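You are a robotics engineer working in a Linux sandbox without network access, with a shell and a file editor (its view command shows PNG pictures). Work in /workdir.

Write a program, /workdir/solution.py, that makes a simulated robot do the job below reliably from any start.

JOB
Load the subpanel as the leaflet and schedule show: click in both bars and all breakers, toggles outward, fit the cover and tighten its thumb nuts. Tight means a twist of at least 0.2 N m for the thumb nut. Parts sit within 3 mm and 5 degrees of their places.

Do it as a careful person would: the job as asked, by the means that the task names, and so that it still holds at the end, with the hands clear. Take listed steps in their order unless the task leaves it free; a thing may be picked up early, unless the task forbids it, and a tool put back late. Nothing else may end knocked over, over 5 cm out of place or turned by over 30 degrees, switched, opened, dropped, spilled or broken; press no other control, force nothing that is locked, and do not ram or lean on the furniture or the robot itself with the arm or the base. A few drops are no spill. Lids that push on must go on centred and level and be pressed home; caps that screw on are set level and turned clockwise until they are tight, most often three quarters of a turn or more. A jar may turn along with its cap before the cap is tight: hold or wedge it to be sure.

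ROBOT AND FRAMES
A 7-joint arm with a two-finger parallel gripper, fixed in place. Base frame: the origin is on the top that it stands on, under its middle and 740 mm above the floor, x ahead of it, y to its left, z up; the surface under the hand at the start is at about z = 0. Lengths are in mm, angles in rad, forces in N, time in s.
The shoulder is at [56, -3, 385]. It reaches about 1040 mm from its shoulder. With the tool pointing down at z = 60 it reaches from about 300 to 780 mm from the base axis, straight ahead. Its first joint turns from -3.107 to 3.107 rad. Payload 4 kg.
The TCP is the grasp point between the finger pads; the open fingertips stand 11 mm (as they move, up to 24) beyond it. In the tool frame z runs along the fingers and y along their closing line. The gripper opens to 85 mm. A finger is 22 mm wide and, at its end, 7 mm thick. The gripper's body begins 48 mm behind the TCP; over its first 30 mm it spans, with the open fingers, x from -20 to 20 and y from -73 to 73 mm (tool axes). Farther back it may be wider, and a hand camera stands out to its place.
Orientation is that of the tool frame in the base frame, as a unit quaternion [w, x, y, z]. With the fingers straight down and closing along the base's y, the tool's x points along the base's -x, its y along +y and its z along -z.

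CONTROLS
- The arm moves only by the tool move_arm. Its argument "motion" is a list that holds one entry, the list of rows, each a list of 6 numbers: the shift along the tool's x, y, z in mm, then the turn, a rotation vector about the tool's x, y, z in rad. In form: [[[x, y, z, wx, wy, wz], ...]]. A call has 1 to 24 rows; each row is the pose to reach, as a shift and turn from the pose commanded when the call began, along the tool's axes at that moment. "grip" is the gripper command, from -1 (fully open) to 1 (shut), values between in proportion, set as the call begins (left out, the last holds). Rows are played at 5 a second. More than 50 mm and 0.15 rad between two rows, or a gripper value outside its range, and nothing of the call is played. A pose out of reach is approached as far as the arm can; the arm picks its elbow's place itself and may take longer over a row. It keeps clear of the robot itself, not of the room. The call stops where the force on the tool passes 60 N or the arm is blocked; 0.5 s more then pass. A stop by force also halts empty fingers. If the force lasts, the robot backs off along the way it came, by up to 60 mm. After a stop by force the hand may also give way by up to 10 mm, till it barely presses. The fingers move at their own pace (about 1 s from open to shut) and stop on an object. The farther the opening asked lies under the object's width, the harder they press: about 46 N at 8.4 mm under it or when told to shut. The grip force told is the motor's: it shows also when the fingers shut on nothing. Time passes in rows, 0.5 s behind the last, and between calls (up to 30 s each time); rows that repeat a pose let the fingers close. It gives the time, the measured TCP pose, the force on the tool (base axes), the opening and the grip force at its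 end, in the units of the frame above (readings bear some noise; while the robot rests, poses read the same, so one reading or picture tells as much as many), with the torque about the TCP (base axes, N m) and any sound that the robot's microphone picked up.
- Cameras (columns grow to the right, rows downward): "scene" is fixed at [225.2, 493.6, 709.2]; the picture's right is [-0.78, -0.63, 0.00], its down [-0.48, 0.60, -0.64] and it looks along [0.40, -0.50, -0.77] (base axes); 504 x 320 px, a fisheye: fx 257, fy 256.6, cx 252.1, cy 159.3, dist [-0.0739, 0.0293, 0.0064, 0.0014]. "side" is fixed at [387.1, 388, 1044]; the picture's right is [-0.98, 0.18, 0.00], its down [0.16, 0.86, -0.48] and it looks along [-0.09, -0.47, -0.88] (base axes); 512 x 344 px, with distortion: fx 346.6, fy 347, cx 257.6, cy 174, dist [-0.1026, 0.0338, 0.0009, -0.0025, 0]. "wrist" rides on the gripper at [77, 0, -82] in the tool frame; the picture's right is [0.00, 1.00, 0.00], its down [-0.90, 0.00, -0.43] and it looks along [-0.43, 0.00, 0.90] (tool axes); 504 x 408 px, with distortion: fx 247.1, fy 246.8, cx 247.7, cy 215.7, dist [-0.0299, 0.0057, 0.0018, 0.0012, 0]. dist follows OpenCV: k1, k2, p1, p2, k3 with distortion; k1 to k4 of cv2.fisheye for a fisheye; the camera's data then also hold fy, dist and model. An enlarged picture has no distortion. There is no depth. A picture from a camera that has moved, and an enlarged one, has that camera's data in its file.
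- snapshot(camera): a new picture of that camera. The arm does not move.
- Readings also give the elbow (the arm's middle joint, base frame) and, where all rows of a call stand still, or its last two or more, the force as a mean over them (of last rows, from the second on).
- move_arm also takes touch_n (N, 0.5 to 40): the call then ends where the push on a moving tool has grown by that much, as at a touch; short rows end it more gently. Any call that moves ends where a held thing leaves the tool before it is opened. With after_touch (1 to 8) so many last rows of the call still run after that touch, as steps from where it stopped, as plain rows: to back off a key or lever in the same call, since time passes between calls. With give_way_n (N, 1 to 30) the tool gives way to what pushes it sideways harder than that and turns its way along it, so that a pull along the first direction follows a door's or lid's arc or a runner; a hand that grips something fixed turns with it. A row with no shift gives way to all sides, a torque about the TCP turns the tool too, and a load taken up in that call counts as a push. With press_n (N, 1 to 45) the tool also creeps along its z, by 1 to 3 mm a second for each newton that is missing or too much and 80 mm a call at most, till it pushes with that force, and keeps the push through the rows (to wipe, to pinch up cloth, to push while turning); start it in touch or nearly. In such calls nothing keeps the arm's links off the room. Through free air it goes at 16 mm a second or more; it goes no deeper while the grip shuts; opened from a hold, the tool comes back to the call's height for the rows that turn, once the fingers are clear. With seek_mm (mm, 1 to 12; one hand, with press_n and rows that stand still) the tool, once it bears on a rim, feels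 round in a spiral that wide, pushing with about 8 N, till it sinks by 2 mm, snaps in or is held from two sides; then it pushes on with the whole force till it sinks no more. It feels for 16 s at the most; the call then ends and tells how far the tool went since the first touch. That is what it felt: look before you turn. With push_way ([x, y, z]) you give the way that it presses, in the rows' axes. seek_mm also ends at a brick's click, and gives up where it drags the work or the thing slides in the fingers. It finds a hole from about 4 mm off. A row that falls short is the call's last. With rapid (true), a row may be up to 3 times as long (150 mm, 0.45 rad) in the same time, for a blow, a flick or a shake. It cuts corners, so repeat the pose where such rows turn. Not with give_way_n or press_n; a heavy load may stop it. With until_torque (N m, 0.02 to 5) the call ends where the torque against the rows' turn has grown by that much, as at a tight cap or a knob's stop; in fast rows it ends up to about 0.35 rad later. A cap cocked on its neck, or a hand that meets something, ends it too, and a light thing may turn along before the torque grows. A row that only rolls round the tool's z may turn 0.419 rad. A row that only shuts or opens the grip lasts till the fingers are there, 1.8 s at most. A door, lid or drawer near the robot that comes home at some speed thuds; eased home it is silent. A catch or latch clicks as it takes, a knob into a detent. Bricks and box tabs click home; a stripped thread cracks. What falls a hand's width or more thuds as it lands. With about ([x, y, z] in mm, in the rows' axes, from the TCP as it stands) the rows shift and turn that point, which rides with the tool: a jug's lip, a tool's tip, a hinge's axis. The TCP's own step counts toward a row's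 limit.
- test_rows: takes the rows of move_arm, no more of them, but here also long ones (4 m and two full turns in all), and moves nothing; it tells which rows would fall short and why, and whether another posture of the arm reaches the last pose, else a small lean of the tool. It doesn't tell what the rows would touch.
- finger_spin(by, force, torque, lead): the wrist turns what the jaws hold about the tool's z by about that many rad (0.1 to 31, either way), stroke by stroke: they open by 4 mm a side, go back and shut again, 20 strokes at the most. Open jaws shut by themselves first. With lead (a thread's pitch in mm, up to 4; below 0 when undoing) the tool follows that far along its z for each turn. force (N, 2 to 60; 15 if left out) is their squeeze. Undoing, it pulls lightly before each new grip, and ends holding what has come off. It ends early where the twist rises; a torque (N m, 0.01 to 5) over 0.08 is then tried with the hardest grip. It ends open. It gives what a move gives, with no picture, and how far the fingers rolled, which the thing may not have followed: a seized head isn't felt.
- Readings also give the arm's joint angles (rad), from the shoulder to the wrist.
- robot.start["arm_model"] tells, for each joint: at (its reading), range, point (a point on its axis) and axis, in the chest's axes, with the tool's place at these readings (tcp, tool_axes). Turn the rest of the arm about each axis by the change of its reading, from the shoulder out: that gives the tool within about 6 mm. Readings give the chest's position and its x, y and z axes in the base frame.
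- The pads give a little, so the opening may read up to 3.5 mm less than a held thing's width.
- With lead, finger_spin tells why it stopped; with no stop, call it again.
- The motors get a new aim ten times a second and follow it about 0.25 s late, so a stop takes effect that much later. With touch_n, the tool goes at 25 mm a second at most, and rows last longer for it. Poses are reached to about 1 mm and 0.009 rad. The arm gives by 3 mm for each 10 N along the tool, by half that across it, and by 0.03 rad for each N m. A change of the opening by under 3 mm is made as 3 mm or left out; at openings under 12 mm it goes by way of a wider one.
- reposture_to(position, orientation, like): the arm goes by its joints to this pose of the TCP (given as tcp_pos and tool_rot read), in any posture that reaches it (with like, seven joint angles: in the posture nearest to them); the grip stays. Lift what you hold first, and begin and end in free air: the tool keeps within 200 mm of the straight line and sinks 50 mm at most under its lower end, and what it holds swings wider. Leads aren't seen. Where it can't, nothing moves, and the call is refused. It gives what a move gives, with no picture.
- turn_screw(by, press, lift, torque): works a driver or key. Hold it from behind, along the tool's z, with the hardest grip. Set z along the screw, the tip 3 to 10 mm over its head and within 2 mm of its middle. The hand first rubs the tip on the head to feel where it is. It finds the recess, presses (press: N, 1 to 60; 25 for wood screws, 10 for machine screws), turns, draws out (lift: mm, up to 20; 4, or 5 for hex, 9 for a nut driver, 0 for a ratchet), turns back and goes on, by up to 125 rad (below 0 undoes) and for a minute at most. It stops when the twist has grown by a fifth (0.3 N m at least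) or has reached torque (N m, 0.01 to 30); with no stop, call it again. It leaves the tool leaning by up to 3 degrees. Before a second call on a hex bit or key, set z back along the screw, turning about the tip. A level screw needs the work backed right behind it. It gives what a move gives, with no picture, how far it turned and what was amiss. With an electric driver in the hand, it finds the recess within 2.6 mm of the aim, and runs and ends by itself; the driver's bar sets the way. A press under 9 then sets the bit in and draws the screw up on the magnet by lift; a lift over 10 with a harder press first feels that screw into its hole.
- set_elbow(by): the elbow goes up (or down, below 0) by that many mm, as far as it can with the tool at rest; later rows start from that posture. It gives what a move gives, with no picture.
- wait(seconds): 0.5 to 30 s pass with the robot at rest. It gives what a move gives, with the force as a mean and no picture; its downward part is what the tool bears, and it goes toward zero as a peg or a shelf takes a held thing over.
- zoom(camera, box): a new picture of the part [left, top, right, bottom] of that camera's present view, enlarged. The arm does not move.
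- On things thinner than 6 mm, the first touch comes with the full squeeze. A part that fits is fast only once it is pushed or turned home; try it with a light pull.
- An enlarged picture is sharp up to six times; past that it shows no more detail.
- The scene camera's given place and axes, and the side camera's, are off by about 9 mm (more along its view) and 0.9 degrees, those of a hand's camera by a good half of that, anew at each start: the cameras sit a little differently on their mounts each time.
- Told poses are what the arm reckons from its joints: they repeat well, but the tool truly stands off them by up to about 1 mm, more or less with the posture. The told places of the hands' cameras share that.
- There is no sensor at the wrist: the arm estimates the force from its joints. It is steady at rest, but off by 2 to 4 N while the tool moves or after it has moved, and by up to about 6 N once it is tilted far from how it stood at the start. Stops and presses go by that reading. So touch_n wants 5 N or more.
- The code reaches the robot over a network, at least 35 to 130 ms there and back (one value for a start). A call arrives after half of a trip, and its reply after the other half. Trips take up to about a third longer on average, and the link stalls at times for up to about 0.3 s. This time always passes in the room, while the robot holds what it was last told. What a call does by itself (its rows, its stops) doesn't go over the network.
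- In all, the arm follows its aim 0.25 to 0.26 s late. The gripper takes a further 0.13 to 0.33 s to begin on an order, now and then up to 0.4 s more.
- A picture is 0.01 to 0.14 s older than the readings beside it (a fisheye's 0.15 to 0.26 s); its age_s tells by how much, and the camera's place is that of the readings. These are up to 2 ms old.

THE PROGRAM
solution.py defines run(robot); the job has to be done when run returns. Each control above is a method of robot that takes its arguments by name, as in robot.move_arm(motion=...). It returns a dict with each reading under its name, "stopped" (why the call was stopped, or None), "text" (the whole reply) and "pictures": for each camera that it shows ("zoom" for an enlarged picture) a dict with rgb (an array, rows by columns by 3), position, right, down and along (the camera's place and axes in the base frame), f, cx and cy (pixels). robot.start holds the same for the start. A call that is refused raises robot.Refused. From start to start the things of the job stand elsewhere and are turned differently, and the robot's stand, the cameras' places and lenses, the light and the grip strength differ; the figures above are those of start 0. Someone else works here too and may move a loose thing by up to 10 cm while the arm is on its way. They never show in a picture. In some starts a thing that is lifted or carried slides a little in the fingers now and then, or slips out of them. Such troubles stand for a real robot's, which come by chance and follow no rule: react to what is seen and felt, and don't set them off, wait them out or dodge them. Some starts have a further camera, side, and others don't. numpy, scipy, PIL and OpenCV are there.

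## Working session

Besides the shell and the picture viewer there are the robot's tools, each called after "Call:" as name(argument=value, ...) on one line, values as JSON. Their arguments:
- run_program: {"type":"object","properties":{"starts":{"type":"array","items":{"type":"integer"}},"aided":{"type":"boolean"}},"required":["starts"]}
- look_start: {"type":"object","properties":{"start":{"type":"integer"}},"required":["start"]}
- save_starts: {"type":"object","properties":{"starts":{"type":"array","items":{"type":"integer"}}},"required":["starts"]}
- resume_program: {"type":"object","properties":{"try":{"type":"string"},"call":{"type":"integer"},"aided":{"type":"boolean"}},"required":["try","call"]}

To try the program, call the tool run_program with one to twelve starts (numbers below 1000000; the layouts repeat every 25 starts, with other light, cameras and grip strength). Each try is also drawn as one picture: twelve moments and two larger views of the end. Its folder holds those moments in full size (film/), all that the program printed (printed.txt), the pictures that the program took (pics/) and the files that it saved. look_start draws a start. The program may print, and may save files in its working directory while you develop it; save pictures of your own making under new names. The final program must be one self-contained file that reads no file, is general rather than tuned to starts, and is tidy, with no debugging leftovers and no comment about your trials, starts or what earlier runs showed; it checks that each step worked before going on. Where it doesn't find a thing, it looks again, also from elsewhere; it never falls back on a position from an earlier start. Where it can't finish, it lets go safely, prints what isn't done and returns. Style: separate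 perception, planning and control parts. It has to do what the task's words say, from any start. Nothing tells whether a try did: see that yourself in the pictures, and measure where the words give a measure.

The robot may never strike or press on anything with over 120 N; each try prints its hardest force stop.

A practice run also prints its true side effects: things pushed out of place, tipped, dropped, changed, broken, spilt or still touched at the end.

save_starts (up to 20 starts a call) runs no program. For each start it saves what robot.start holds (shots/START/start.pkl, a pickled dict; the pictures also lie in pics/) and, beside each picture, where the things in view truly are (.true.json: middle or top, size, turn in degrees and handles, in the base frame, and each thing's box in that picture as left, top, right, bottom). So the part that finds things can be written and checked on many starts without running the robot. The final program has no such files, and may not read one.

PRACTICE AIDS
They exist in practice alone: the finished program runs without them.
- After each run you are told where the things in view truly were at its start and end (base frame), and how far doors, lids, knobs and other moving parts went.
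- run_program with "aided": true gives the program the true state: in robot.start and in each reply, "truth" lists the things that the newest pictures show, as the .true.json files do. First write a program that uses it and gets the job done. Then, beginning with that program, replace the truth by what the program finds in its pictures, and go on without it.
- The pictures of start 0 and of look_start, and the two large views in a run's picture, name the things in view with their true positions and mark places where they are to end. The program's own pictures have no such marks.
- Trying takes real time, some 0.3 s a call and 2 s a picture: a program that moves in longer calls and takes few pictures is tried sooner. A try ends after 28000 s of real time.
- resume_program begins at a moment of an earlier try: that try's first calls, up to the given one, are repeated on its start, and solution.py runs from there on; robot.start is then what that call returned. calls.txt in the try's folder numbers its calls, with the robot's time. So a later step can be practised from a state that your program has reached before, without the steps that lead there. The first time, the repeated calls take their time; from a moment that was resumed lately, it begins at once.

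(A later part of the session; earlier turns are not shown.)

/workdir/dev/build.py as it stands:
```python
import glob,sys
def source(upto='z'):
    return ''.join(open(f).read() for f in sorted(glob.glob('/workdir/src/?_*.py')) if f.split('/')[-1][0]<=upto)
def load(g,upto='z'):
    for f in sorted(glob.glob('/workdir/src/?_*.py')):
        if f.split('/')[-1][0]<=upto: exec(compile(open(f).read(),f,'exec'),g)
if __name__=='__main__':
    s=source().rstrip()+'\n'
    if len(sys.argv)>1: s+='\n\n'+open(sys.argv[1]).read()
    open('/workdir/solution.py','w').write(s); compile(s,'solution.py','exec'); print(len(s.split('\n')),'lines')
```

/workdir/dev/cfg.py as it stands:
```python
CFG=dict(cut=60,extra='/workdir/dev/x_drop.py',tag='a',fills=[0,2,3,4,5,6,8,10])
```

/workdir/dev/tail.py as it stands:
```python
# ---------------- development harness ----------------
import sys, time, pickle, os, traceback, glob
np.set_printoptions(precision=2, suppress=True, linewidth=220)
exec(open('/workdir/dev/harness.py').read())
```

```bash
cd /workdir && echo "CFG=dict(cut=110,stop=0)" > dev/cfg.py && python dev/build.py dev/tail.py && cat src/d_search.py
```

```text
2089 lines
# ======================================================================================
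# Perception: searching the table for things
# ======================================================================================

def shade(rgb):
    """Lightness, warmth (red over blue) and greenness of colours, each on a log scale."""
    return np.log(np.asarray(rgb, np.float32) + 8) @ np.float32([[1 / 3, 1, -0.5], [1 / 3, 0, 1], [1 / 3, -1, -0.5]])


def table_shade(views):
    """The shade of the wooden top, which makes up the warmer part of the ground round the robot."""
    ground = np.array([radius * heading(angle) for radius in range(200, 600, 20) for angle in range(-90, 90, 3)])
    shades = np.vstack([shade(view.colours(ground[view.shows(ground, Boxes())])) for view in views])
    return np.median(shades[shades[:, 1] > np.percentile(shades[:, 1], 45)], axis=0)


class PlanMap:
    """The edges and tints that several pictures agree on, as seen from straight above, level by level."""
    WAYS = 12
    GREY, NOT_GREY, WARM, NOT_WARM = range(WAYS, WAYS + 4)

    def __init__(self, views, table, low, high, cell, blockers=Boxes()):
        self.views, self.table, self.blockers = views, table, blockers
        self.low, self.cell = np.array(low[:2], float), cell
        self.size = ((np.array(high[:2]) - self.low) / cell).astype(int) // 4 * 4
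        self.levels = {}

    def layer(self, view, height):
        """One picture laid flat at this height: edge directions (as doubled angles), warmth and weight."""
        columns, rows = ((np.arange(n // 4) * 4 + 1.5) * self.cell + start for n, start in zip(self.size, self.low))
        points = np.stack(np.meshgrid(columns, rows, height), -1)[:, :, 0]
        steepness = unit(view.eye - points)[..., 2]
        usable = view.frames(points, 6) & (steepness > 0.55)
        if not usable.any():
            return 0.0
        usable[usable] = ~(view.fingers.grown(3) + self.blockers).hide(points[usable], view.eye)
        weight = cv2.erode((usable * steepness ** 4).astype(np.float32), np.ones((2, 2)))
        pixels, weight = (cv2.resize(a.astype(np.float32), self.size) for a in (view.project(points), weight))
        per_cell = self.cell * view.focal[0] / (view.eye[2] - height)
        flat = view.sample(cv2.GaussianBlur(view.tone, (0, 0), 0.4 * per_cell), pixels)
        dx, dy = cv2.Sobel(flat, -1, 1, 0, scale=1 / 8), cv2.Sobel(flat, -1, 0, 1, scale=1 / 8)
        xx, yy, xy = (cv2.transform(a * b, np.ones((1, 3))) for a, b in ((dx, dx), (dy, dy), (dx, dy)))
        energy = xx + yy + 0.45 ** 2
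        warmth = 2 * np.log(flat[..., 0] / flat[..., 2]) - self.table[1]
        return np.stack([(xx - yy) / energy, 2 * xy / energy, warmth, np.ones_like(xx)]) * weight

    def level(self, height):
        """Votes (up to 100) in each cell for an edge facing each of the ways, and for the tints."""
        if height not in self.levels:
            total = np.zeros((4, *self.size[::-1]), np.float32)
            for view in self.views:
                total += self.layer(view, height)
            cos, sin, warmth, sure = total / (total[3] + 0.03)
            doubled = 2 * np.pi * np.arange(self.WAYS) / self.WAYS
            edges = [np.maximum(cos * np.cos(a) + sin * np.sin(a), -0.2) for a in doubled]
            grey, warm = (np.clip(10 * sign * warmth - 1.4, -1, 1) * sure for sign in (-1, 1))
            self.levels[height] = [(100 * image).astype(np.int16) for image in edges + [grey, -grey, warm, -warm]]
        return self.levels[height]

    def match(self, shape, rest, count):
        """The most likely poses of a shape that rests like this."""
        points, facing, tint = plan_marks(shape, rest)
        levels = [self.level(int(round(z / 8) * 8)) for z in points[:, 2]]
        radius = np.linalg.norm(points[:, :2], axis=1).max()
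        pad = int(radius / self.cell) + 2
        padded = {id(level): [np.pad(image, pad) for image in level] for level in {id(l): l for l in levels}.values()}
        width, depth = self.size
        best, best_yaw = np.zeros((depth, width), np.int16), np.zeros((depth, width), np.float32)
        for yaw in np.arange(-180, 180, np.degrees(1.5 * self.cell / radius)):
            cells = np.rint(apply(turn(Z, yaw), points)[:, :2] / self.cell).astype(int) + pad
            ways = np.rint((facing + np.radians(yaw)) / np.pi * self.WAYS).astype(int) % self.WAYS
            votes = np.zeros_like(best)
            for level, channel, (u, v) in zip(levels, np.where(tint, tint, ways), cells):
                votes += padded[id(level)][channel][v:v + depth, u:u + width]
            best_yaw[votes > best] = yaw
            np.maximum(best, votes, out=best)
        found = []
        for _ in range(count):
            v, u = np.unravel_index(best.argmax(), best.shape)
            if best[v, u] < 15 * len(points):
                break
            pose = shift(*(self.low + self.cell * np.array([u, v])), 0) @ turn(Z, best_yaw[v, u]) @ rest
            found.append(Fit(pose, best[v, u] / 100 / len(points)))
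            cv2.circle(best, (int(u), int(v)), int(max(0.3 * radius, 12) / self.cell), 0, -1)
        return found


def plan_marks(shape, rest):
    """What a resting shape shows from above: points, with the way that the edge there faces or
    else the tint to be found there. Points just round the shape are to show the table."""
    def some(rows, count):
        return np.resize(dice.permutation(rows), (count * bool(len(rows)), 5))

    dice = np.random.default_rng(0)
    points, tangents = apply(rest, shape.points), shape.tangents @ rest[:3, :3].T
    upper = shape.outline & (abs(tangents[:, 2]) < 0.1) & (points[:, 2] > 1)
    for side in range(0, 360, 90):
        eye = apply(inverse(rest), 5000 * Z + 100 * heading(side))
        upper &= ~shape.body.grown(-0.15).hide(shape.sharp + 0.5 * rest[2, :3], eye)
    marks = [some(np.column_stack([points, np.arctan2(tangents[:, 0], -tangents[:, 1]), 0 * upper])[upper], 96)]

    body, margin = shape.body.at(rest), 2 + 0.03 * shape.radius
    spots = dice.uniform(-1, 1, (3000, 3)) * (shape.radius + 4 * margin) * (X + Y)
    tops = spots + body.top(spots)[:, None] * Z
    around = np.array([body.top(spots + margin * k * heading(a)) > 0 for k in (1, 3) for a in range(0, 360, 45)])
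    warm = (shape.warm.at(rest).distance(tops) < 1.5).any(0)
    inner = around[:8].all(0) & (tops[:, 2] > 0)
    beside = around[8:].any(0) & ~around[:8].any(0) & (tops[:, 2] == 0)
    outside = PlanMap.NOT_GREY if (inner & ~warm).any() else PlanMap.NOT_WARM
    for chosen, tint in ((inner & ~warm, PlanMap.GREY), (inner & warm, PlanMap.WARM), (beside, outside)):
        marks.append(some(np.column_stack([tops, 0 * warm, tint + 0 * warm])[chosen], 32))
    marks = np.vstack(marks)
    return marks[:, :3], marks[:, 3], marks[:, 4].astype(int)


def shown_share(view, shape, pose, blockers):
    return view.shows(apply(pose, shape.points[::len(shape.points) // 30 + 1]) + 0.5 * Z, blockers).mean()


def covered(view, points, blockers):
    """Tells round which points on the table a picture shows enough to find a part there."""
    framed = np.all([view.shows(points + 30 * heading(angle), Boxes()) for angle in range(0, 360, 90)], axis=0)
    return framed & view.shows(points, blockers) & (unit(view.eye - points)[:, 2] > 0.72)


def best_views(views, shape, pose, blockers, count=3):
    """The pictures that show most of a thing, and most sharply."""
    worth = np.array([shown_share(view, shape, pose, blockers) ** 2 / view.grain(pose[:3, 3]) for view in views])
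    return [views[i] for i in np.argsort(-worth)[:count] if worth[i] > 0.15 * worth.max()]


def face_shades(boxes, share, solids, views, steepest=-0.5):
    """The shades that pictures show on the faces of some boxes; `steepest` leaves out upright faces."""
    points, normals = boxes.faces(share)
    shades = [np.zeros((0, 3))]
    for view in views:
        facing = points[((unit(view.eye - points) * normals).sum(1) > 0.35) & (normals[:, 2] > steepest)]
        shades.append(shade(view.colours(facing[view.shows(facing, solids)])))
    return np.vstack(shades)


def breaker_misfits(model, pose, views, blockers, table):
    """How badly the colours of body and toggle suit each kind of breaker of this width."""
    boxes = model.shape.body.at(pose)
    body = face_shades(boxes[1:3], 0.6, boxes + blockers, views, steepest=0.5)
    toggle = face_shades(boxes[3:], 0.45, boxes + blockers, views)
    misfits = {}
    for kind in (kind for kind in KINDS if kind.model is model):
        misfits[kind] = abs(np.median(body[:, 0]) - table[0] - kind.lightness) if len(body) else 0.5
        if len(body) and len(toggle):
            seen, due = np.array([np.median(toggle, 0) - np.median(body, 0), kind.toggle]) * [0.4, 1, 2]
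            misfits[kind] += np.linalg.norm(seen - due * np.clip(seen @ due / (due @ due), 0.6, 1.6))
        else:
            misfits[kind] += 0.25
    return misfits


def screw_evidence(shape, pose, views, blockers):
    """Above 0 where the pictures show screws on the bar's top or a plain bottom, below 0 for the opposite."""
    along = np.arange(5 - shape.high[1], shape.high[1] - 5, 0.5).reshape(-1, 20)
    evidence = 0.0
    for view, (height, sign) in itertools.product(views, ((17.6, 1), (-0.2, -1))):
        points = apply(pose, along[..., None] * Y + height * Z)
        slant = sign * unit(view.eye - points[:, 10]) @ pose[:3, 2]
        usable = (slant > 0.3) & (view.grain(points[0, 0]) < 2.2 * slant)
        usable &= view.shows(points[:, 0], blockers) & view.shows(points[:, -1], blockers)
        if usable.sum() >= 3:
            profile = shade(view.colours(points[usable])).mean(0)
            ripple = np.linalg.norm(np.fft.rfft(profile, axis=0)[1:4]) / 10
            evidence += sign * np.clip(np.log(ripple / 0.025), -1, 1)
    return evidence


@dataclass(eq=False)
class Part:
    model: Model
    pose: np.ndarray
    score: float = 0.0
    misfits: dict = field(default_factory=dict)     # how badly it suits each kind
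    grain: float = np.inf                           # mm per pixel in the sharpest picture of it
    screws: float = 0.0                             # how clearly a bar's screws were seen

    @property
    def kind(self):
        return min(self.misfits, key=self.misfits.get)

    @property
    def sharp(self):
        return self.grain < (1.5 if self.model is PLATE else 1.0)

    @property
    def lodged(self):
        """Whether it lies on or against something, and not flat on the table."""
        return abs(self.pose[2, :3]).max() < 0.999 or self.body.corners()[:, 2].min() > 3.5

    @property
    def middle(self):
        return apply(self.pose, self.model.shape.middle)

    @property
    def body(self):
        return self.model.shape.body.at(self.pose)

    @property
    def hull(self):
        """The body, with the cover counted as one block."""
        return box(145, 125, (0, 18)).at(self.pose) if self.model is PLATE else self.body


def leading(guesses):
    """The guesses that are promising and not far behind a rival at the same spot."""
    middles, scores = np.array([guess.middle[:2] for guess in guesses]), np.array([guess.score for guess in guesses])
    return [guess for guess, middle in zip(guesses, middles)
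            if guess.score > max(0.3, scores[np.linalg.norm(middles - middle, axis=1) < 25].max() - 0.12)]


def judge(model, guess, views, blockers, table):
    """Fits a part near the guess. An upright breaker has the same outline either way round."""
    views = best_views(views, model.shape, guess, blockers)
    yaws = (0, 180) if model in BREAKERS and guess[2, 2] > 0.9 else (0,)
    return max((score_part(model, guess @ turn(Z, yaw), views, blockers, table) for yaw in yaws),
               key=lambda part: part.score)


def score_part(model, guess, views, blockers, table):
    """The part that fits near the guess, scored by its edges and its colours."""
    shape = model.shape
    found = fit(shape, guess, views, FLAT, 5, blockers)
    part = Part(model, found.pose, misfits={kind: 0.0 for kind in KINDS if kind.model is model})
    warmth = face_shades(part.body[:3] if model in BREAKERS else part.body, 0.7, part.body + blockers, views)[:, 1]
    if found.score > 0.2 and len(warmth):
        tinted = (warmth - table[1]) * (1 if len(shape.warm) else -1) > 0.08
        part.score = found.score * min(1, found.seen / 0.2) * min(1, tinted.mean() / 0.7)
        part.grain = min(view.grain(part.middle) for view in views)
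    if part.score and model in BREAKERS:
        part.misfits = breaker_misfits(model, part.pose, views, blockers, table)
        part.score -= 0.25 * min(part.misfits[part.kind], 0.8)
    if part.score and model in BARS:
        part.screws = screw_evidence(shape, part.pose, views, blockers)
        if part.screws < 0:
            part.pose, part.screws = part.pose @ about(8.5 * Z, turn(Y, 180)), -part.screws
    return part


class Scene:
    """What is known of the worktop: the panel, the boards behind it, and the parts."""
    FAMILIES = ((PLATE,), BREAKERS, (LONG,), (SHORT,), (KNOB,))

    def __init__(self, table):
        self.table = table
        self.panel, self.boards = None, {}
        self.loose, self.fitted = [], []

    def fixtures(self):
        return solid(STAND, FENCE.at(self.panel), *(shape.body.at(pose) for shape, pose in self.boards.items()))

    def solids(self, without=None, with_panel=True):
        parts = [part.body for part in self.loose + self.fitted if part is not without]
        return solid(self.fixtures(), *parts, *([PANEL.body.at(self.panel)] if with_panel else []))

    def move_panel(self, pose):
        """Takes over a newer sighting of the panel, which stays flat on the table."""
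        pose = flattened(pose)
        for part in self.fitted:
            part.pose = pose @ inverse(self.panel) @ part.pose
        self.panel = pose

    def region(self):
        corners = box(630, (-400, 440), 0).at(self.panel).corners()
        return np.maximum(corners.min(0)[:2], REACH[0]), np.minimum(corners.max(0)[:2], REACH[1])

    def ground(self):
        """Points all over the part of the worktop where something may lie within reach."""
        points = apply(self.panel, [(x, y, 10) for x in range(-600, 601, 40) for y in range(-340, 421, 40)])
        taken = (self.fixtures() + PANEL_HULL.at(self.panel)).distance(points).min(0) < 15
        return points[~taken & (np.linalg.norm((points - SHOULDER)[:, :2], axis=1) < 900)]

    def candidates(self, kind, doubtful):
        """The loose parts that are of this kind, or may be for all that was seen of them."""
        family = next(family for family in self.FAMILIES if kind.model in family)
        return [part for part in self.loose
                if part.kind is kind or part.model in family and (doubtful or not part.sharp)]

    def panel_guesses(self, views):
        return [found.pose for found in PlanMap(views, self.table, *REACH, 5.0).match(PANEL, SAME, 3)]

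    def find_boards(self, views):
        """Looks for the leaflet and the schedule, which stand behind the panel and face its front."""
        guesses = [self.panel @ shift(x, y, 0) for x in range(-500, 501, 40) for y in range(200, 321, 40)]
        self.boards = {}
        for shape in (LEAFLET, SCHEDULE_BOARD):
            blockers = self.fixtures() + PANEL_HULL.at(self.panel)
            fits = [fit(shape, guess, best_views(views, shape, guess, blockers, 2), FLAT, 30, blockers)
                    for guess, gap in zip(guesses, shape.body.gaps(guesses, blockers)) if gap > -15]
            found = max(fits, key=lambda each: each.weight, default=Fit(SAME))
            if found.score > 0.35:
                self.boards[shape] = found.pose

    def track(self, views):
        """Refits the loose parts in view; drops and returns those that are no longer there."""
        gone = []
        for part in self.loose:
            blockers = self.solids(without=part)
            if max(shown_share(view, part.model.shape, part.pose, blockers) for view in views) > 0.75:
                now = judge(part.model, part.pose, views, blockers, self.table)
                if now.score > LIKELY and now.grain < 1.5 * part.grain:
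                    vars(part).update(vars(now))
                elif now.score < UNLIKELY:
                    gone.append(part)
        self.loose = [part for part in self.loose if part not in gone]
        return gone

    def search(self, views, low, high, models, thorough=False):
        """Adds the parts of these models that the pictures show in a region, or corrects them.
        A thorough search also tries the places and the ways to lie that only a fall brings about."""
        fixed, plan = self.fixtures() + PANEL_HULL.at(self.panel), None
        for family in self.FAMILIES:
            if not any(model in models and self.due(model) for model in family):
                continue
            if PLATE in family:
                self.search_map(PlanMap(views, self.table, low, high, 5.0, fixed), family, thorough)
            else:
                plan = plan or PlanMap(views, self.table, low, high, 3.0, fixed if thorough else fixed + self.cover())
                self.search_map(plan, family, thorough)
        for model in MODELS:
            if sum(part.model is model and part.score > SURE for part in self.loose) >= self.due(model):
                self.loose = [part for part in self.loose if part.model is not model or part.score > SURE]

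    def due(self, model):
        """How many parts of this model are still to be fitted."""
        return sum(place.kind.model is model for place in PLACES) - sum(part.model is model for part in self.fitted)

    def cover(self):
        return solid(*(part.hull for part in self.loose if part.model is PLATE))

    def search_map(self, plan, family, thorough):
        guesses = [Part(model, found.pose, found.score) for model in family
                   for rest in model.rests(model.lying + model.fallen * thorough)
                   for found in plan.match(model.shape, rest, 20 if family is BREAKERS else 6)]
        rivals = {}
        for guess in leading([guess for guess in guesses if guess.body.gaps(SAME, plan.blockers)[0] > -7]):
            beside = [part.body for part in self.loose if part.body.gaps(SAME, guess.body)[0] > -4]
            part = judge(guess.model, guess.pose, plan.views, solid(plan.blockers, *beside), self.table)
            rivals[part] = np.clip(guess.score - LIKELY, 0, 0.17) * (family is BREAKERS)
        for part in sorted(rivals, key=lambda rival: -rival.score):
            on_cover = part.model is not PLATE and part.body.gaps(SAME, self.cover())[0] < -3
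            needed = SURE if on_cover else LIKELY - rivals[part]        # less where the plan speaks strongly for it
            if part.score > needed and part.body.gaps(SAME, plan.blockers)[0] > -3:
                self.admit(replace(part, pose=shift(2 * on_cover * Z) @ part.pose))

    def admit(self, part):
        """Takes a sighting in, unless it overlaps a part that is better founded."""
        def merit(sighting):
            return sighting.score * {LONG: 0.6, SHORT: 0.6, KNOB: 0.45}.get(sighting.model, 1)

        clashes = [other for other in self.loose if part.body.gaps(SAME, other.body)[0] < -4
                   or part.model is other.model is PLATE]
        if all(merit(part) > merit(other) and part.grain < 1.5 * other.grain for other in clashes):
            self.loose = [other for other in self.loose if other not in clashes] + [part]


SURE, LIKELY, UNLIKELY = 0.5, 0.33, 0.2     # scores
REACH = (-450, -950), (950, 950)
```

Call:
run_program(starts=[101,102,114,124,129,135,136,146,149,153,158,163], aided=true)

```text
start 101: the program ran to its end; ended at 218 s after 79 calls; force stops 0; side effects: none; picture: runs/034_start101/film.png
truly, at the start (base frame, mm): subpanel middle [283.0, 60.0, 42.0], turned -91.0 degrees; panel cover middle [187.0, -303.0, 9.0], turned -116.0 degrees; neutral bar middle [472.0, -81.0, 7.0], turned 0.0 degrees; ground bar middle [672.0, -261.0, 7.0], turned 152.0 degrees; dryer breaker middle [309.0, 483.0, 25.0], turned 42.0 degrees; fifteen amp breaker middle [363.0, 352.0, 12.0], turned 92.0 degrees; ground fault breaker middle [81.0, 314.0, 12.0], turned 136.0 degrees; fifteen amp breaker middle [492.0, 176.0, 12.0], turned -88.0 degrees; fifteen amp breaker middle [186.0, 522.0, 12.0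], turned 74.0 degrees; ground fault breaker middle [480.0, 373.0, 12.0], turned 79.0 degrees; twenty amp breaker middle [468.0, 268.0, 12.0], turned 9.0 degrees; arc fault breaker middle [224.0, 362.0, 12.0], turned -45.0 degrees; twenty amp breaker middle [432.0, 500.0, 12.0], turned 106.0 degrees; range breaker middle [324.0, 592.0, 25.0], turned -22.0 degrees; arc fault breaker middle [228.0, 258.0, 12.0], turned 9.0 degrees; twenty amp breaker middle [488.0, 61.0, 12.0], turned 138.0 degrees
truly, at the end (base frame, mm): subpanel middle [283.0, 60.0, 42.0], turned -91.0 degrees; panel cover middle [187.0, -303.0, 9.0], turned -116.0 degrees; neutral bar middle [472.0, -81.0, 7.0], turned 0.0 degrees; ground bar middle [672.0, -261.0, 7.0], turned 152.0 degrees; dryer breaker middle [309.0, 483.0, 25.0], turned 42.0 degrees; fifteen amp breaker middle [363.0, 352.0, 12.0], turned 92.0 degrees; ground fault breaker middle [81.0, 314.0, 12.0], turned 136.0 degrees; fifteen amp breaker middle [492.0, 176.0, 12.0], turned -88.0 degrees; fifteen amp breaker middle [186.0, 522.0, 12.0], turned 74.0 degrees; ground fault breaker middle [480.0, 373.0, 12.0], turned 79.0 degrees; twenty amp breaker middle [468.0, 268.0, 12.0], turned 9.0 degrees; arc fault breaker middle [224.0, 362.0, 12.0], turned -45.0 degrees; twenty amp breaker middle [432.0, 500.0, 12.0], turned 106.0 degrees; range breaker middle [324.0, 592.0, 25.0], turned -22.0 degrees; arc fault breaker middle [228.0, 258.0, 12.0], turned 9.0 degrees; twenty amp breaker middle [488.0, 61.0, 12.0], turned 138.0 degrees
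Stopped: dev stop. Not done: neutral bar (left holder); ground bar (right holder); dryer breaker (left column,
step 0 t=218 real=464

start 102: the program ran to its end; ended at 204 s after 82 calls; force stops 0; side effects: none; picture: runs/034_start102/film.png
truly, at the start (base frame, mm): subpanel middle [298.0, 144.0, 42.0], turned -90.0 degrees; panel cover middle [240.0, -202.0, 9.0], turned -90.0 degrees; neutral bar middle [422.0, -106.0, 7.0], turned -152.0 degrees; ground bar middle [655.0, -95.0, 7.0], turned 84.0 degrees; dryer breaker middle [474.0, 482.0, 34.0], turned -68.0 degrees; fifteen amp breaker middle [209.0, 475.0, 34.0], turned 69.0 degrees; ground fault breaker middle [144.0, 355.0, 12.0], turned 124.0 degrees; fifteen amp breaker middle [28.0, 397.0, 12.0], turned -43.0 degrees; fifteen amp breaker middle [91.0, 592.0, 12.0], turned 44.0 degrees; ground fault breaker middle [473.0, 587.0, 12.0], turned -84.0 degrees; twenty amp breaker middle [312.0, 452.0, 12.0], turned 11.0 degrees; arc fault breaker middle [294.0, 351.0, 12.0], turned -102.0 degrees; twenty amp breaker middle [378.0, 555.0, 12.0], turned -79.0 degrees; range breaker middle [408.0, 694.0, 25.0], turned -19.0 degrees; arc fault breaker middle [438.0, 360.0, 12.0], turned 149.0 degrees; twenty amp breaker middle [197.0, 616.0, 12.0], turned -33.0 degrees
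truly, at the end (base frame, mm): subpanel middle [298.0, 144.0, 42.0], turned -90.0 degrees; panel cover middle [240.0, -202.0, 9.0], turned -90.0 degrees; neutral bar middle [422.0, -106.0, 7.0], turned -152.0 degrees; ground bar middle [655.0, -95.0, 7.0], turned 84.0 degrees; dryer breaker middle [474.0, 482.0, 34.0], turned -68.0 degrees; fifteen amp breaker middle [209.0, 475.0, 34.0], turned 69.0 degrees; ground fault breaker middle [144.0, 355.0, 12.0], turned 124.0 degrees; fifteen amp breaker middle [28.0, 397.0, 12.0], turned -43.0 degrees; fifteen amp breaker middle [91.0, 592.0, 12.0], turned 44.0 degrees; ground fault breaker middle [473.0, 587.0, 12.0], turned -84.0 degrees; twenty amp breaker middle [312.0, 452.0, 12.0], turned 11.0 degrees; arc fault breaker middle [294.0, 351.0, 12.0], turned -102.0 degrees; twenty amp breaker middle [378.0, 555.0, 12.0], turned -79.0 degrees; range breaker middle [408.0, 694.0, 25.0], turned -19.0 degrees; arc fault breaker middle [438.0, 360.0, 12.0], turned 149.0 degrees; twenty amp breaker middle [197.0, 616.0, 12.0], turned -33.0 degrees
Stopped: dev stop. Not done: neutral bar (left holder); ground bar (right holder); dryer breaker (left column,
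step 0 t=204 real=430

start 114: the program ran to its end; ended at 224 s after 85 calls; force stops 0; side effects: none; picture: runs/034_start114/film.png
truly, at the start (base frame, mm): subpanel middle [286.0, 243.0, 42.0], turned -92.0 degrees; panel cover middle [302.0, -109.0, 9.0], turned -96.0 degrees; neutral bar middle [496.0, 74.0, 7.0], turned 178.0 degrees; ground bar middle [631.0, -155.0, 7.0], turned -56.0 degrees; dryer breaker middle [326.0, 768.0, 25.0], turned -83.0 degrees; fifteen amp breaker middle [271.0, 660.0, 12.0], turned -173.0 degrees; ground fault breaker middle [147.0, 479.0, 12.0], turned 24.0 degrees; fifteen amp breaker middle [336.0, 579.0, 34.0], turned -92.0 degrees; fifteen amp breaker middle [235.0, 568.0, 12.0], turned -41.0 degrees; ground fault breaker middle [504.0, 555.0, 12.0], turned 134.0 degrees; twenty amp breaker middle [127.0, 722.0, 12.0], turned -128.0 degrees; arc fault breaker middle [432.0, 696.0, 12.0], turned -18.0 degrees; twenty amp breaker middle [36.0, 415.0, 12.0], turned -88.0 degrees; range breaker middle [101.0, 582.0, 25.0], turned -173.0 degrees; arc fault breaker middle [400.0, 515.0, 12.0], turned -136.0 degrees; twenty amp breaker middle [319.0, 448.0, 34.0], turned -69.0 degrees
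truly, at the end (base frame, mm): subpanel middle [286.0, 243.0, 42.0], turned -92.0 degrees; panel cover middle [302.0, -109.0, 9.0], turned -96.0 degrees; neutral bar middle [496.0, 74.0, 7.0], turned 178.0 degrees; ground bar middle [631.0, -155.0, 7.0], turned -56.0 degrees; dryer breaker middle [326.0, 768.0, 25.0], turned -83.0 degrees; fifteen amp breaker middle [271.0, 660.0, 12.0], turned -173.0 degrees; ground fault breaker middle [147.0, 479.0, 12.0], turned 24.0 degrees; fifteen amp breaker middle [336.0, 579.0, 34.0], turned -92.0 degrees; fifteen amp breaker middle [235.0, 568.0, 12.0], turned -41.0 degrees; ground fault breaker middle [504.0, 555.0, 12.0], turned 134.0 degrees; twenty amp breaker middle [127.0, 722.0, 12.0], turned -128.0 degrees; arc fault breaker middle [432.0, 696.0, 12.0], turned -18.0 degrees; twenty amp breaker middle [36.0, 415.0, 12.0], turned -88.0 degrees; range breaker middle [101.0, 582.0, 25.0], turned -173.0 degrees; arc fault breaker middle [400.0, 515.0, 12.0], turned -136.0 degrees; twenty amp breaker middle [319.0, 448.0, 34.0], turned -69.0 degrees
Stopped: dev stop. Not done: neutral bar (left holder); ground bar (right holder); dryer breaker (left column,
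step 0 t=224 real=451

start 124: the program ran to its end; ended at 217 s after 84 calls; force stops 0; side effects: none; picture: runs/034_start124/film.png
truly, at the start (base frame, mm): subpanel middle [275.0, 141.0, 42.0], turned -87.0 degrees; panel cover middle [234.0, -202.0, 9.0], turned -91.0 degrees; neutral bar middle [487.0, -148.0, 9.0], turned 8.0 degrees; ground bar middle [539.0, -273.0, 7.0], turned -120.0 degrees; dryer breaker middle [382.0, 390.0, 25.0], turned 96.0 degrees; fifteen amp breaker middle [289.0, 386.0, 12.0], turned -123.0 degrees; ground fault breaker middle [186.0, 383.0, 12.0], turned -141.0 degrees; fifteen amp breaker middle [307.0, 664.0, 12.0], turned 27.0 degrees; fifteen amp breaker middle [136.0, 648.0, 12.0], turned -176.0 degrees; ground fault breaker middle [510.0, 581.0, 12.0], turned -105.0 degrees; twenty amp breaker middle [267.0, 541.0, 12.0], turned -26.0 degrees; arc fault breaker middle [382.0, 505.0, 12.0], turned 111.0 degrees; twenty amp breaker middle [128.0, 574.0, 12.0], turned 12.0 degrees; range breaker middle [480.0, 367.0, 25.0], turned 6.0 degrees; arc fault breaker middle [60.0, 442.0, 12.0], turned -146.0 degrees; twenty amp breaker middle [481.0, 226.0, 12.0], turned 67.0 degrees
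truly, at the end (base frame, mm): subpanel middle [275.0, 141.0, 42.0], turned -87.0 degrees; panel cover middle [234.0, -202.0, 9.0], turned -91.0 degrees; neutral bar middle [487.0, -148.0, 9.0], turned 8.0 degrees; ground bar middle [539.0, -273.0, 7.0], turned -120.0 degrees; dryer breaker middle [382.0, 390.0, 25.0], turned 96.0 degrees; fifteen amp breaker middle [289.0, 386.0, 12.0], turned -123.0 degrees; ground fault breaker middle [186.0, 383.0, 12.0], turned -141.0 degrees; fifteen amp breaker middle [307.0, 664.0, 12.0], turned 27.0 degrees; fifteen amp breaker middle [136.0, 648.0, 12.0], turned -176.0 degrees; ground fault breaker middle [510.0, 581.0, 12.0], turned -105.0 degrees; twenty amp breaker middle [267.0, 541.0, 12.0], turned -26.0 degrees; arc fault breaker middle [382.0, 505.0, 12.0], turned 111.0 degrees; twenty amp breaker middle [128.0, 574.0, 12.0], turned 12.0 degrees; range breaker middle [480.0, 367.0, 25.0], turned 6.0 degrees; arc fault breaker middle [60.0, 442.0, 12.0], turned -146.0 degrees; twenty amp breaker middle [481.0, 226.0, 12.0], turned 67.0 degrees
Stopped: dev stop. Not done: neutral bar (left holder); ground bar (right holder); dryer breaker (left column,
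step 0 t=217 real=448

start 129: the program ran to its end; ended at 182 s after 70 calls; force stops 0; side effects: none; picture: runs/034_start129/film.png
truly, at the start (base frame, mm): subpanel middle [310.0, 250.0, 42.0], turned -90.0 degrees; panel cover middle [291.0, -103.0, 9.0], turned -89.0 degrees; neutral bar middle [496.0, -66.0, 7.0], turned 47.0 degrees; ground bar middle [526.0, -211.0, 7.0], turned 130.0 degrees; dryer breaker middle [209.0, 709.0, 25.0], turned -150.0 degrees; fifteen amp breaker middle [188.0, 618.0, 12.0], turned -156.0 degrees; ground fault breaker middle [270.0, 461.0, 12.0], turned 95.0 degrees; fifteen amp breaker middle [393.0, 721.0, 12.0], turned -60.0 degrees; fifteen amp breaker middle [316.0, 578.0, 12.0], turned -119.0 degrees; ground fault breaker middle [482.0, 242.0, 12.0], turned -68.0 degrees; twenty amp breaker middle [161.0, 501.0, 12.0], turned 146.0 degrees; arc fault breaker middle [472.0, 442.0, 12.0], turned -153.0 degrees; twenty amp breaker middle [490.0, 669.0, 12.0], turned -41.0 degrees; range breaker middle [494.0, 778.0, 25.0], turned -165.0 degrees; arc fault breaker middle [79.0, 377.0, 12.0], turned 54.0 degrees; twenty amp breaker middle [430.0, 551.0, 12.0], turned 14.0 degrees
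truly, at the end (base frame, mm): subpanel middle [310.0, 250.0, 42.0], turned -90.0 degrees; panel cover middle [291.0, -103.0, 9.0], turned -89.0 degrees; neutral bar middle [496.0, -66.0, 7.0], turned 47.0 degrees; ground bar middle [526.0, -211.0, 7.0], turned 130.0 degrees; dryer breaker middle [209.0, 709.0, 25.0], turned -150.0 degrees; fifteen amp breaker middle [188.0, 618.0, 12.0], turned -156.0 degrees; ground fault breaker middle [270.0, 461.0, 12.0], turned 95.0 degrees; fifteen amp breaker middle [393.0, 721.0, 12.0], turned -60.0 degrees; fifteen amp breaker middle [316.0, 578.0, 12.0], turned -119.0 degrees; ground fault breaker middle [482.0, 242.0, 12.0], turned -68.0 degrees; twenty amp breaker middle [161.0, 501.0, 12.0], turned 146.0 degrees; arc fault breaker middle [472.0, 442.0, 12.0], turned -153.0 degrees; twenty amp breaker middle [490.0, 669.0, 12.0], turned -41.0 degrees; range breaker middle [494.0, 778.0, 25.0], turned -165.0 degrees; arc fault breaker middle [79.0, 377.0, 12.0], turned 54.0 degrees; twenty amp breaker middle [430.0, 551.0, 12.0], turned 14.0 degrees
Stopped: dev stop. Not done: neutral bar (left holder); ground bar (right holder); dryer breaker (left column,
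step 0 t=182 real=428

start 135: the program ran to its end; ended at 197 s after 76 calls; force stops 0; side effects: none; picture: runs/034_start135/film.png
truly, at the start (base frame, mm): subpanel middle [310.0, 150.0, 42.0], turned -90.0 degrees; panel cover middle [259.0, -209.0, 9.0], turned -97.0 degrees; neutral bar middle [490.0, 1.0, 9.0], turned 9.0 degrees; ground bar middle [538.0, -364.0, 7.0], turned -6.0 degrees; dryer breaker middle [405.0, 354.0, 25.0], turned 81.0 degrees; fifteen amp breaker middle [232.0, 596.0, 12.0], turned -89.0 degrees; ground fault breaker middle [92.0, 263.0, 12.0], turned -74.0 degrees; fifteen amp breaker middle [128.0, 635.0, 12.0], turned 126.0 degrees; fifteen amp breaker middle [92.0, 461.0, 12.0], turned 86.0 degrees; ground fault breaker middle [477.0, 232.0, 12.0], turned -133.0 degrees; twenty amp breaker middle [316.0, 636.0, 12.0], turned -53.0 degrees; arc fault breaker middle [140.0, 357.0, 12.0], turned -166.0 degrees; twenty amp breaker middle [302.0, 490.0, 12.0], turned -87.0 degrees; range breaker middle [486.0, 660.0, 25.0], turned -174.0 degrees; arc fault breaker middle [201.0, 482.0, 12.0], turned 78.0 degrees; twenty amp breaker middle [290.0, 349.0, 12.0], turned -54.0 degrees
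truly, at the end (base frame, mm): subpanel middle [310.0, 150.0, 42.0], turned -90.0 degrees; panel cover middle [259.0, -209.0, 9.0], turned -97.0 degrees; neutral bar middle [490.0, 1.0, 9.0], turned 9.0 degrees; ground bar middle [538.0, -364.0, 7.0], turned -6.0 degrees; dryer breaker middle [405.0, 354.0, 25.0], turned 81.0 degrees; fifteen amp breaker middle [232.0, 596.0, 12.0], turned -89.0 degrees; ground fault breaker middle [92.0, 263.0, 12.0], turned -74.0 degrees; fifteen amp breaker middle [128.0, 635.0, 12.0], turned 126.0 degrees; fifteen amp breaker middle [92.0, 461.0, 12.0], turned 86.0 degrees; ground fault breaker middle [477.0, 232.0, 12.0], turned -133.0 degrees; twenty amp breaker middle [316.0, 636.0, 12.0], turned -53.0 degrees; arc fault breaker middle [140.0, 357.0, 12.0], turned -166.0 degrees; twenty amp breaker middle [302.0, 490.0, 12.0], turned -87.0 degrees; range breaker middle [486.0, 660.0, 25.0], turned -174.0 degrees; arc fault breaker middle [201.0, 482.0, 12.0], turned 78.0 degrees; twenty amp breaker middle [290.0, 349.0, 12.0], turned -54.0 degrees
Stopped: dev stop. Not done: neutral bar (left holder); ground bar (right holder); dryer breaker (left column,
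step 0 t=197 real=440

start 136: the program ran to its end; ended at 217 s after 83 calls; force stops 0; side effects: none; picture: runs/034_start136/film.png
truly, at the start (base frame, mm): subpanel middle [276.0, -207.0, 42.0], turned -135.0 degrees; panel cover middle [-36.0, -392.0, 9.0], turned -147.0 degrees; neutral bar middle [175.0, -499.0, 7.0], turned 124.0 degrees; ground bar middle [260.0, -666.0, 7.0], turned -18.0 degrees; dryer breaker middle [557.0, -29.0, 34.0], turned -132.0 degrees; fifteen amp breaker middle [672.0, -26.0, 12.0], turned 47.0 degrees; ground fault breaker middle [498.0, 13.0, 12.0], turned 48.0 degrees; fifteen amp breaker middle [493.0, -124.0, 12.0], turned 137.0 degrees; fifteen amp breaker middle [524.0, 162.0, 12.0], turned 3.0 degrees; ground fault breaker middle [183.0, 114.0, 12.0], turned -1.0 degrees; twenty amp breaker middle [373.0, 338.0, 12.0], turned 6.0 degrees; arc fault breaker middle [299.0, 110.0, 34.0], turned -140.0 degrees; twenty amp breaker middle [449.0, 241.0, 12.0], turned 160.0 degrees; range breaker middle [637.0, 103.0, 25.0], turned 33.0 degrees; arc fault breaker middle [353.0, 202.0, 12.0], turned 120.0 degrees; twenty amp breaker middle [366.0, -10.0, 12.0], turned 141.0 degrees
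truly, at the end (base frame, mm): subpanel middle [276.0, -207.0, 42.0], turned -135.0 degrees; panel cover middle [-36.0, -392.0, 9.0], turned -147.0 degrees; neutral bar middle [175.0, -499.0, 7.0], turned 124.0 degrees; ground bar middle [260.0, -666.0, 7.0], turned -18.0 degrees; dryer breaker middle [557.0, -29.0, 34.0], turned -132.0 degrees; fifteen amp breaker middle [672.0, -26.0, 12.0], turned 47.0 degrees; ground fault breaker middle [498.0, 13.0, 12.0], turned 48.0 degrees; fifteen amp breaker middle [493.0, -124.0, 12.0], turned 137.0 degrees; fifteen amp breaker middle [524.0, 162.0, 12.0], turned 3.0 degrees; ground fault breaker middle [183.0, 114.0, 12.0], turned -1.0 degrees; twenty amp breaker middle [373.0, 338.0, 12.0], turned 6.0 degrees; arc fault breaker middle [299.0, 110.0, 34.0], turned -140.0 degrees; twenty amp breaker middle [449.0, 241.0, 12.0], turned 160.0 degrees; range breaker middle [637.0, 103.0, 25.0], turned 33.0 degrees; arc fault breaker middle [353.0, 202.0, 12.0], turned 120.0 degrees; twenty amp breaker middle [366.0, -10.0, 12.0], turned 141.0 degrees
Stopped: dev stop. Not done: neutral bar (left holder); ground bar (right holder); dryer breaker (left column,
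step 0 t=217 real=470

start 146: the program ran to its end; ended at 189 s after 75 calls; force stops 0; side effects: none; picture: runs/034_start146/film.png
truly, at the start (base frame, mm): subpanel middle [310.0, 150.0, 42.0], turned -90.0 degrees; panel cover middle [236.0, -241.0, 9.0], turned 88.0 degrees; neutral bar middle [288.0, -52.0, 7.0], turned -80.0 degrees; ground bar middle [486.0, -209.0, 7.0], turned -15.0 degrees; dryer breaker middle [464.0, 510.0, 25.0], turned -15.0 degrees; fifteen amp breaker middle [74.0, 343.0, 12.0], turned -28.0 degrees; ground fault breaker middle [204.0, 364.0, 34.0], turned -97.0 degrees; fifteen amp breaker middle [231.0, 579.0, 12.0], turned 53.0 degrees; fifteen amp breaker middle [327.0, 592.0, 12.0], turned 32.0 degrees; ground fault breaker middle [477.0, 142.0, 12.0], turned -101.0 degrees; twenty amp breaker middle [110.0, 576.0, 12.0], turned 50.0 degrees; arc fault breaker middle [397.0, 428.0, 12.0], turned 37.0 degrees; twenty amp breaker middle [302.0, 467.0, 12.0], turned -71.0 degrees; range breaker middle [461.0, 648.0, 25.0], turned 171.0 degrees; arc fault breaker middle [270.0, 357.0, 34.0], turned -115.0 degrees; twenty amp breaker middle [403.0, 348.0, 12.0], turned -156.0 degrees
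truly, at the end (base frame, mm): subpanel middle [310.0, 150.0, 42.0], turned -90.0 degrees; panel cover middle [236.0, -241.0, 9.0], turned 88.0 degrees; neutral bar middle [288.0, -52.0, 7.0], turned -80.0 degrees; ground bar middle [486.0, -209.0, 7.0], turned -15.0 degrees; dryer breaker middle [464.0, 510.0, 25.0], turned -15.0 degrees; fifteen amp breaker middle [74.0, 343.0, 12.0], turned -28.0 degrees; ground fault breaker middle [204.0, 364.0, 34.0], turned -97.0 degrees; fifteen amp breaker middle [231.0, 579.0, 12.0], turned 53.0 degrees; fifteen amp breaker middle [327.0, 592.0, 12.0], turned 32.0 degrees; ground fault breaker middle [477.0, 142.0, 12.0], turned -101.0 degrees; twenty amp breaker middle [110.0, 576.0, 12.0], turned 50.0 degrees; arc fault breaker middle [397.0, 428.0, 12.0], turned 37.0 degrees; twenty amp breaker middle [302.0, 467.0, 12.0], turned -71.0 degrees; range breaker middle [461.0, 648.0, 25.0], turned 171.0 degrees; arc fault breaker middle [270.0, 357.0, 34.0], turned -115.0 degrees; twenty amp breaker middle [403.0, 348.0, 12.0], turned -156.0 degrees
Stopped: dev stop. Not done: neutral bar (left holder); ground bar (right holder); dryer breaker (left column,
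step 0 t=189 real=415

start 149: the program ran to its end; ended at 218 s after 85 calls; force stops 0; side effects: none; picture: runs/034_start149/film.png
truly, at the start (base frame, mm): subpanel middle [275.0, 141.0, 42.0], turned -87.0 degrees; panel cover middle [234.0, -202.0, 9.0], turned -91.0 degrees; neutral bar middle [487.0, -148.0, 9.0], turned 8.0 degrees; ground bar middle [539.0, -273.0, 7.0], turned -120.0 degrees; dryer breaker middle [382.0, 390.0, 25.0], turned 96.0 degrees; fifteen amp breaker middle [289.0, 386.0, 12.0], turned -123.0 degrees; ground fault breaker middle [186.0, 383.0, 12.0], turned -141.0 degrees; fifteen amp breaker middle [307.0, 664.0, 12.0], turned 27.0 degrees; fifteen amp breaker middle [136.0, 648.0, 12.0], turned -176.0 degrees; ground fault breaker middle [510.0, 581.0, 12.0], turned -105.0 degrees; twenty amp breaker middle [267.0, 541.0, 12.0], turned -26.0 degrees; arc fault breaker middle [382.0, 505.0, 12.0], turned 111.0 degrees; twenty amp breaker middle [128.0, 574.0, 12.0], turned 12.0 degrees; range breaker middle [480.0, 367.0, 25.0], turned 6.0 degrees; arc fault breaker middle [60.0, 442.0, 12.0], turned -146.0 degrees; twenty amp breaker middle [481.0, 226.0, 12.0], turned 67.0 degrees
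truly, at the end (base frame, mm): subpanel middle [275.0, 141.0, 42.0], turned -87.0 degrees; panel cover middle [234.0, -202.0, 9.0], turned -91.0 degrees; neutral bar middle [487.0, -148.0, 9.0], turned 8.0 degrees; ground bar middle [539.0, -273.0, 7.0], turned -120.0 degrees; dryer breaker middle [382.0, 390.0, 25.0], turned 96.0 degrees; fifteen amp breaker middle [289.0, 386.0, 12.0], turned -123.0 degrees; ground fault breaker middle [186.0, 383.0, 12.0], turned -141.0 degrees; fifteen amp breaker middle [307.0, 664.0, 12.0], turned 27.0 degrees; fifteen amp breaker middle [136.0, 648.0, 12.0], turned -176.0 degrees; ground fault breaker middle [510.0, 581.0, 12.0], turned -105.0 degrees; twenty amp breaker middle [267.0, 541.0, 12.0], turned -26.0 degrees; arc fault breaker middle [382.0, 505.0, 12.0], turned 111.0 degrees; twenty amp breaker middle [128.0, 574.0, 12.0], turned 12.0 degrees; range breaker middle [480.0, 367.0, 25.0], turned 6.0 degrees; arc fault breaker middle [60.0, 442.0, 12.0], turned -146.0 degrees; twenty amp breaker middle [481.0, 226.0, 12.0], turned 67.0 degrees
Stopped: dev stop. Not done: neutral bar (left holder); ground bar (right holder); dryer breaker (left column,
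step 0 t=218 real=412

start 153: the program ran to its end; ended at 194 s after 76 calls; force stops 0; side effects: none; picture: runs/034_start153/film.png
truly, at the start (base frame, mm): subpanel middle [293.0, 42.0, 42.0], turned -91.0 degrees; panel cover middle [259.0, -267.0, 9.0], turned -90.0 degrees; neutral bar middle [470.0, -32.0, 7.0], turned -8.0 degrees; ground bar middle [619.0, -334.0, 7.0], turned -51.0 degrees; dryer breaker middle [463.0, 319.0, 25.0], turned -169.0 degrees; fifteen amp breaker middle [472.0, 547.0, 12.0], turned 167.0 degrees; ground fault breaker middle [474.0, 236.0, 12.0], turned 15.0 degrees; fifteen amp breaker middle [393.0, 412.0, 12.0], turned -164.0 degrees; fifteen amp breaker middle [204.0, 461.0, 12.0], turned -178.0 degrees; ground fault breaker middle [385.0, 264.0, 34.0], turned -91.0 degrees; twenty amp breaker middle [121.0, 261.0, 12.0], turned 83.0 degrees; arc fault breaker middle [255.0, 578.0, 12.0], turned -145.0 degrees; twenty amp breaker middle [100.0, 449.0, 12.0], turned -67.0 degrees; range breaker middle [384.0, 513.0, 34.0], turned -81.0 degrees; arc fault breaker middle [293.0, 468.0, 12.0], turned 82.0 degrees; twenty amp breaker middle [298.0, 269.0, 12.0], turned 23.0 degrees
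truly, at the end (base frame, mm): subpanel middle [293.0, 42.0, 42.0], turned -91.0 degrees; panel cover middle [259.0, -267.0, 9.0], turned -90.0 degrees; neutral bar middle [470.0, -32.0, 7.0], turned -8.0 degrees; ground bar middle [619.0, -334.0, 7.0], turned -51.0 degrees; dryer breaker middle [463.0, 319.0, 25.0], turned -169.0 degrees; fifteen amp breaker middle [472.0, 547.0, 12.0], turned 167.0 degrees; ground fault breaker middle [474.0, 236.0, 12.0], turned 15.0 degrees; fifteen amp breaker middle [393.0, 412.0, 12.0], turned -164.0 degrees; fifteen amp breaker middle [204.0, 461.0, 12.0], turned -178.0 degrees; ground fault breaker middle [385.0, 264.0, 34.0], turned -91.0 degrees; twenty amp breaker middle [121.0, 261.0, 12.0], turned 83.0 degrees; arc fault breaker middle [255.0, 578.0, 12.0], turned -145.0 degrees; twenty amp breaker middle [100.0, 449.0, 12.0], turned -67.0 degrees; range breaker middle [384.0, 513.0, 34.0], turned -81.0 degrees; arc fault breaker middle [293.0, 468.0, 12.0], turned 82.0 degrees; twenty amp breaker middle [298.0, 269.0, 12.0], turned 23.0 degrees
Stopped: dev stop. Not done: neutral bar (left holder); ground bar (right holder); dryer breaker (left column,
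step 0 t=194 real=419

start 158: the program ran to its end; ended at 202 s after 79 calls; force stops 0; side effects: none; picture: runs/034_start158/film.png
truly, at the start (base frame, mm): subpanel middle [310.0, 100.0, 42.0], turned -90.0 degrees; panel cover middle [254.0, -234.0, 9.0], turned -92.0 degrees; neutral bar middle [469.0, -1.0, 7.0], turned 7.0 degrees; ground bar middle [503.0, -310.0, 7.0], turned -79.0 degrees; dryer breaker middle [370.0, 407.0, 25.0], turned -4.0 degrees; fifteen amp breaker middle [284.0, 457.0, 34.0], turned -88.0 degrees; ground fault breaker middle [96.0, 306.0, 12.0], turned -78.0 degrees; fifteen amp breaker middle [240.0, 633.0, 12.0], turned -148.0 degrees; fifteen amp breaker middle [200.0, 503.0, 12.0], turned -44.0 degrees; ground fault breaker middle [462.0, 301.0, 12.0], turned 42.0 degrees; twenty amp breaker middle [486.0, 587.0, 12.0], turned -151.0 degrees; arc fault breaker middle [88.0, 418.0, 12.0], turned -173.0 degrees; twenty amp breaker middle [350.0, 561.0, 12.0], turned -99.0 degrees; range breaker middle [491.0, 477.0, 25.0], turned 100.0 degrees; arc fault breaker middle [212.0, 317.0, 12.0], turned 119.0 degrees; twenty amp breaker middle [360.0, 286.0, 12.0], turned 33.0 degrees
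truly, at the end (base frame, mm): subpanel middle [310.0, 100.0, 42.0], turned -90.0 degrees; panel cover middle [254.0, -234.0, 9.0], turned -92.0 degrees; neutral bar middle [469.0, -1.0, 7.0], turned 7.0 degrees; ground bar middle [503.0, -310.0, 7.0], turned -79.0 degrees; dryer breaker middle [370.0, 407.0, 25.0], turned -4.0 degrees; fifteen amp breaker middle [284.0, 457.0, 34.0], turned -88.0 degrees; ground fault breaker middle [96.0, 306.0, 12.0], turned -78.0 degrees; fifteen amp breaker middle [240.0, 633.0, 12.0], turned -148.0 degrees; fifteen amp breaker middle [200.0, 503.0, 12.0], turned -44.0 degrees; ground fault breaker middle [462.0, 301.0, 12.0], turned 42.0 degrees; twenty amp breaker middle [486.0, 587.0, 12.0], turned -151.0 degrees; arc fault breaker middle [88.0, 418.0, 12.0], turned -173.0 degrees; twenty amp breaker middle [350.0, 561.0, 12.0], turned -99.0 degrees; range breaker middle [491.0, 477.0, 25.0], turned 100.0 degrees; arc fault breaker middle [212.0, 317.0, 12.0], turned 119.0 degrees; twenty amp breaker middle [360.0, 286.0, 12.0], turned 33.0 degrees
Stopped: dev stop. Not done: neutral bar (left holder); ground bar (right holder); dryer breaker (left column,
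step 0 t=202 real=420

start 163: the program ran to its end; ended at 198 s after 73 calls; force stops 0; side effects: none; picture: runs/034_start163/film.png
truly, at the start (base frame, mm): subpanel middle [310.0, 250.0, 42.0], turned -90.0 degrees; panel cover middle [270.0, -106.0, 9.0], turned -80.0 degrees; neutral bar middle [457.0, -52.0, 9.0], turned -15.0 degrees; ground bar middle [551.0, -191.0, 7.0], turned 67.0 degrees; dryer breaker middle [492.0, 504.0, 25.0], turned 88.0 degrees; fifteen amp breaker middle [339.0, 714.0, 12.0], turned 28.0 degrees; ground fault breaker middle [97.0, 398.0, 12.0], turned 85.0 degrees; fifteen amp breaker middle [281.0, 595.0, 12.0], turned 138.0 degrees; fifteen amp breaker middle [463.0, 685.0, 12.0], turned -26.0 degrees; ground fault breaker middle [438.0, 598.0, 12.0], turned -177.0 degrees; twenty amp breaker middle [281.0, 499.0, 12.0], turned 111.0 degrees; arc fault breaker middle [123.0, 510.0, 12.0], turned 14.0 degrees; twenty amp breaker middle [71.0, 655.0, 12.0], turned -123.0 degrees; range breaker middle [206.0, 678.0, 25.0], turned -61.0 degrees; arc fault breaker middle [482.0, 404.0, 12.0], turned 74.0 degrees; twenty amp breaker middle [291.0, 427.0, 34.0], turned 180.0 degrees
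truly, at the end (base frame, mm): subpanel middle [310.0, 250.0, 42.0], turned -90.0 degrees; panel cover middle [270.0, -106.0, 9.0], turned -80.0 degrees; neutral bar middle [457.0, -52.0, 9.0], turned -15.0 degrees; ground bar middle [551.0, -191.0, 7.0], turned 67.0 degrees; dryer breaker middle [492.0, 504.0, 25.0], turned 88.0 degrees; fifteen amp breaker middle [339.0, 714.0, 12.0], turned 28.0 degrees; ground fault breaker middle [97.0, 398.0, 12.0], turned 85.0 degrees; fifteen amp breaker middle [281.0, 595.0, 12.0], turned 138.0 degrees; fifteen amp breaker middle [463.0, 685.0, 12.0], turned -26.0 degrees; ground fault breaker middle [438.0, 598.0, 12.0], turned -177.0 degrees; twenty amp breaker middle [281.0, 499.0, 12.0], turned 111.0 degrees; arc fault breaker middle [123.0, 510.0, 12.0], turned 14.0 degrees; twenty amp breaker middle [71.0, 655.0, 12.0], turned -123.0 degrees; range breaker middle [206.0, 678.0, 25.0], turned -61.0 degrees; arc fault breaker middle [482.0, 404.0, 12.0], turned 74.0 degrees; twenty amp breaker middle [291.0, 427.0, 34.0], turned 180.0 degrees
Stopped: dev stop. Not done: neutral bar (left holder); ground bar (right holder); dryer breaker (left column,
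step 0 t=198 real=372
```

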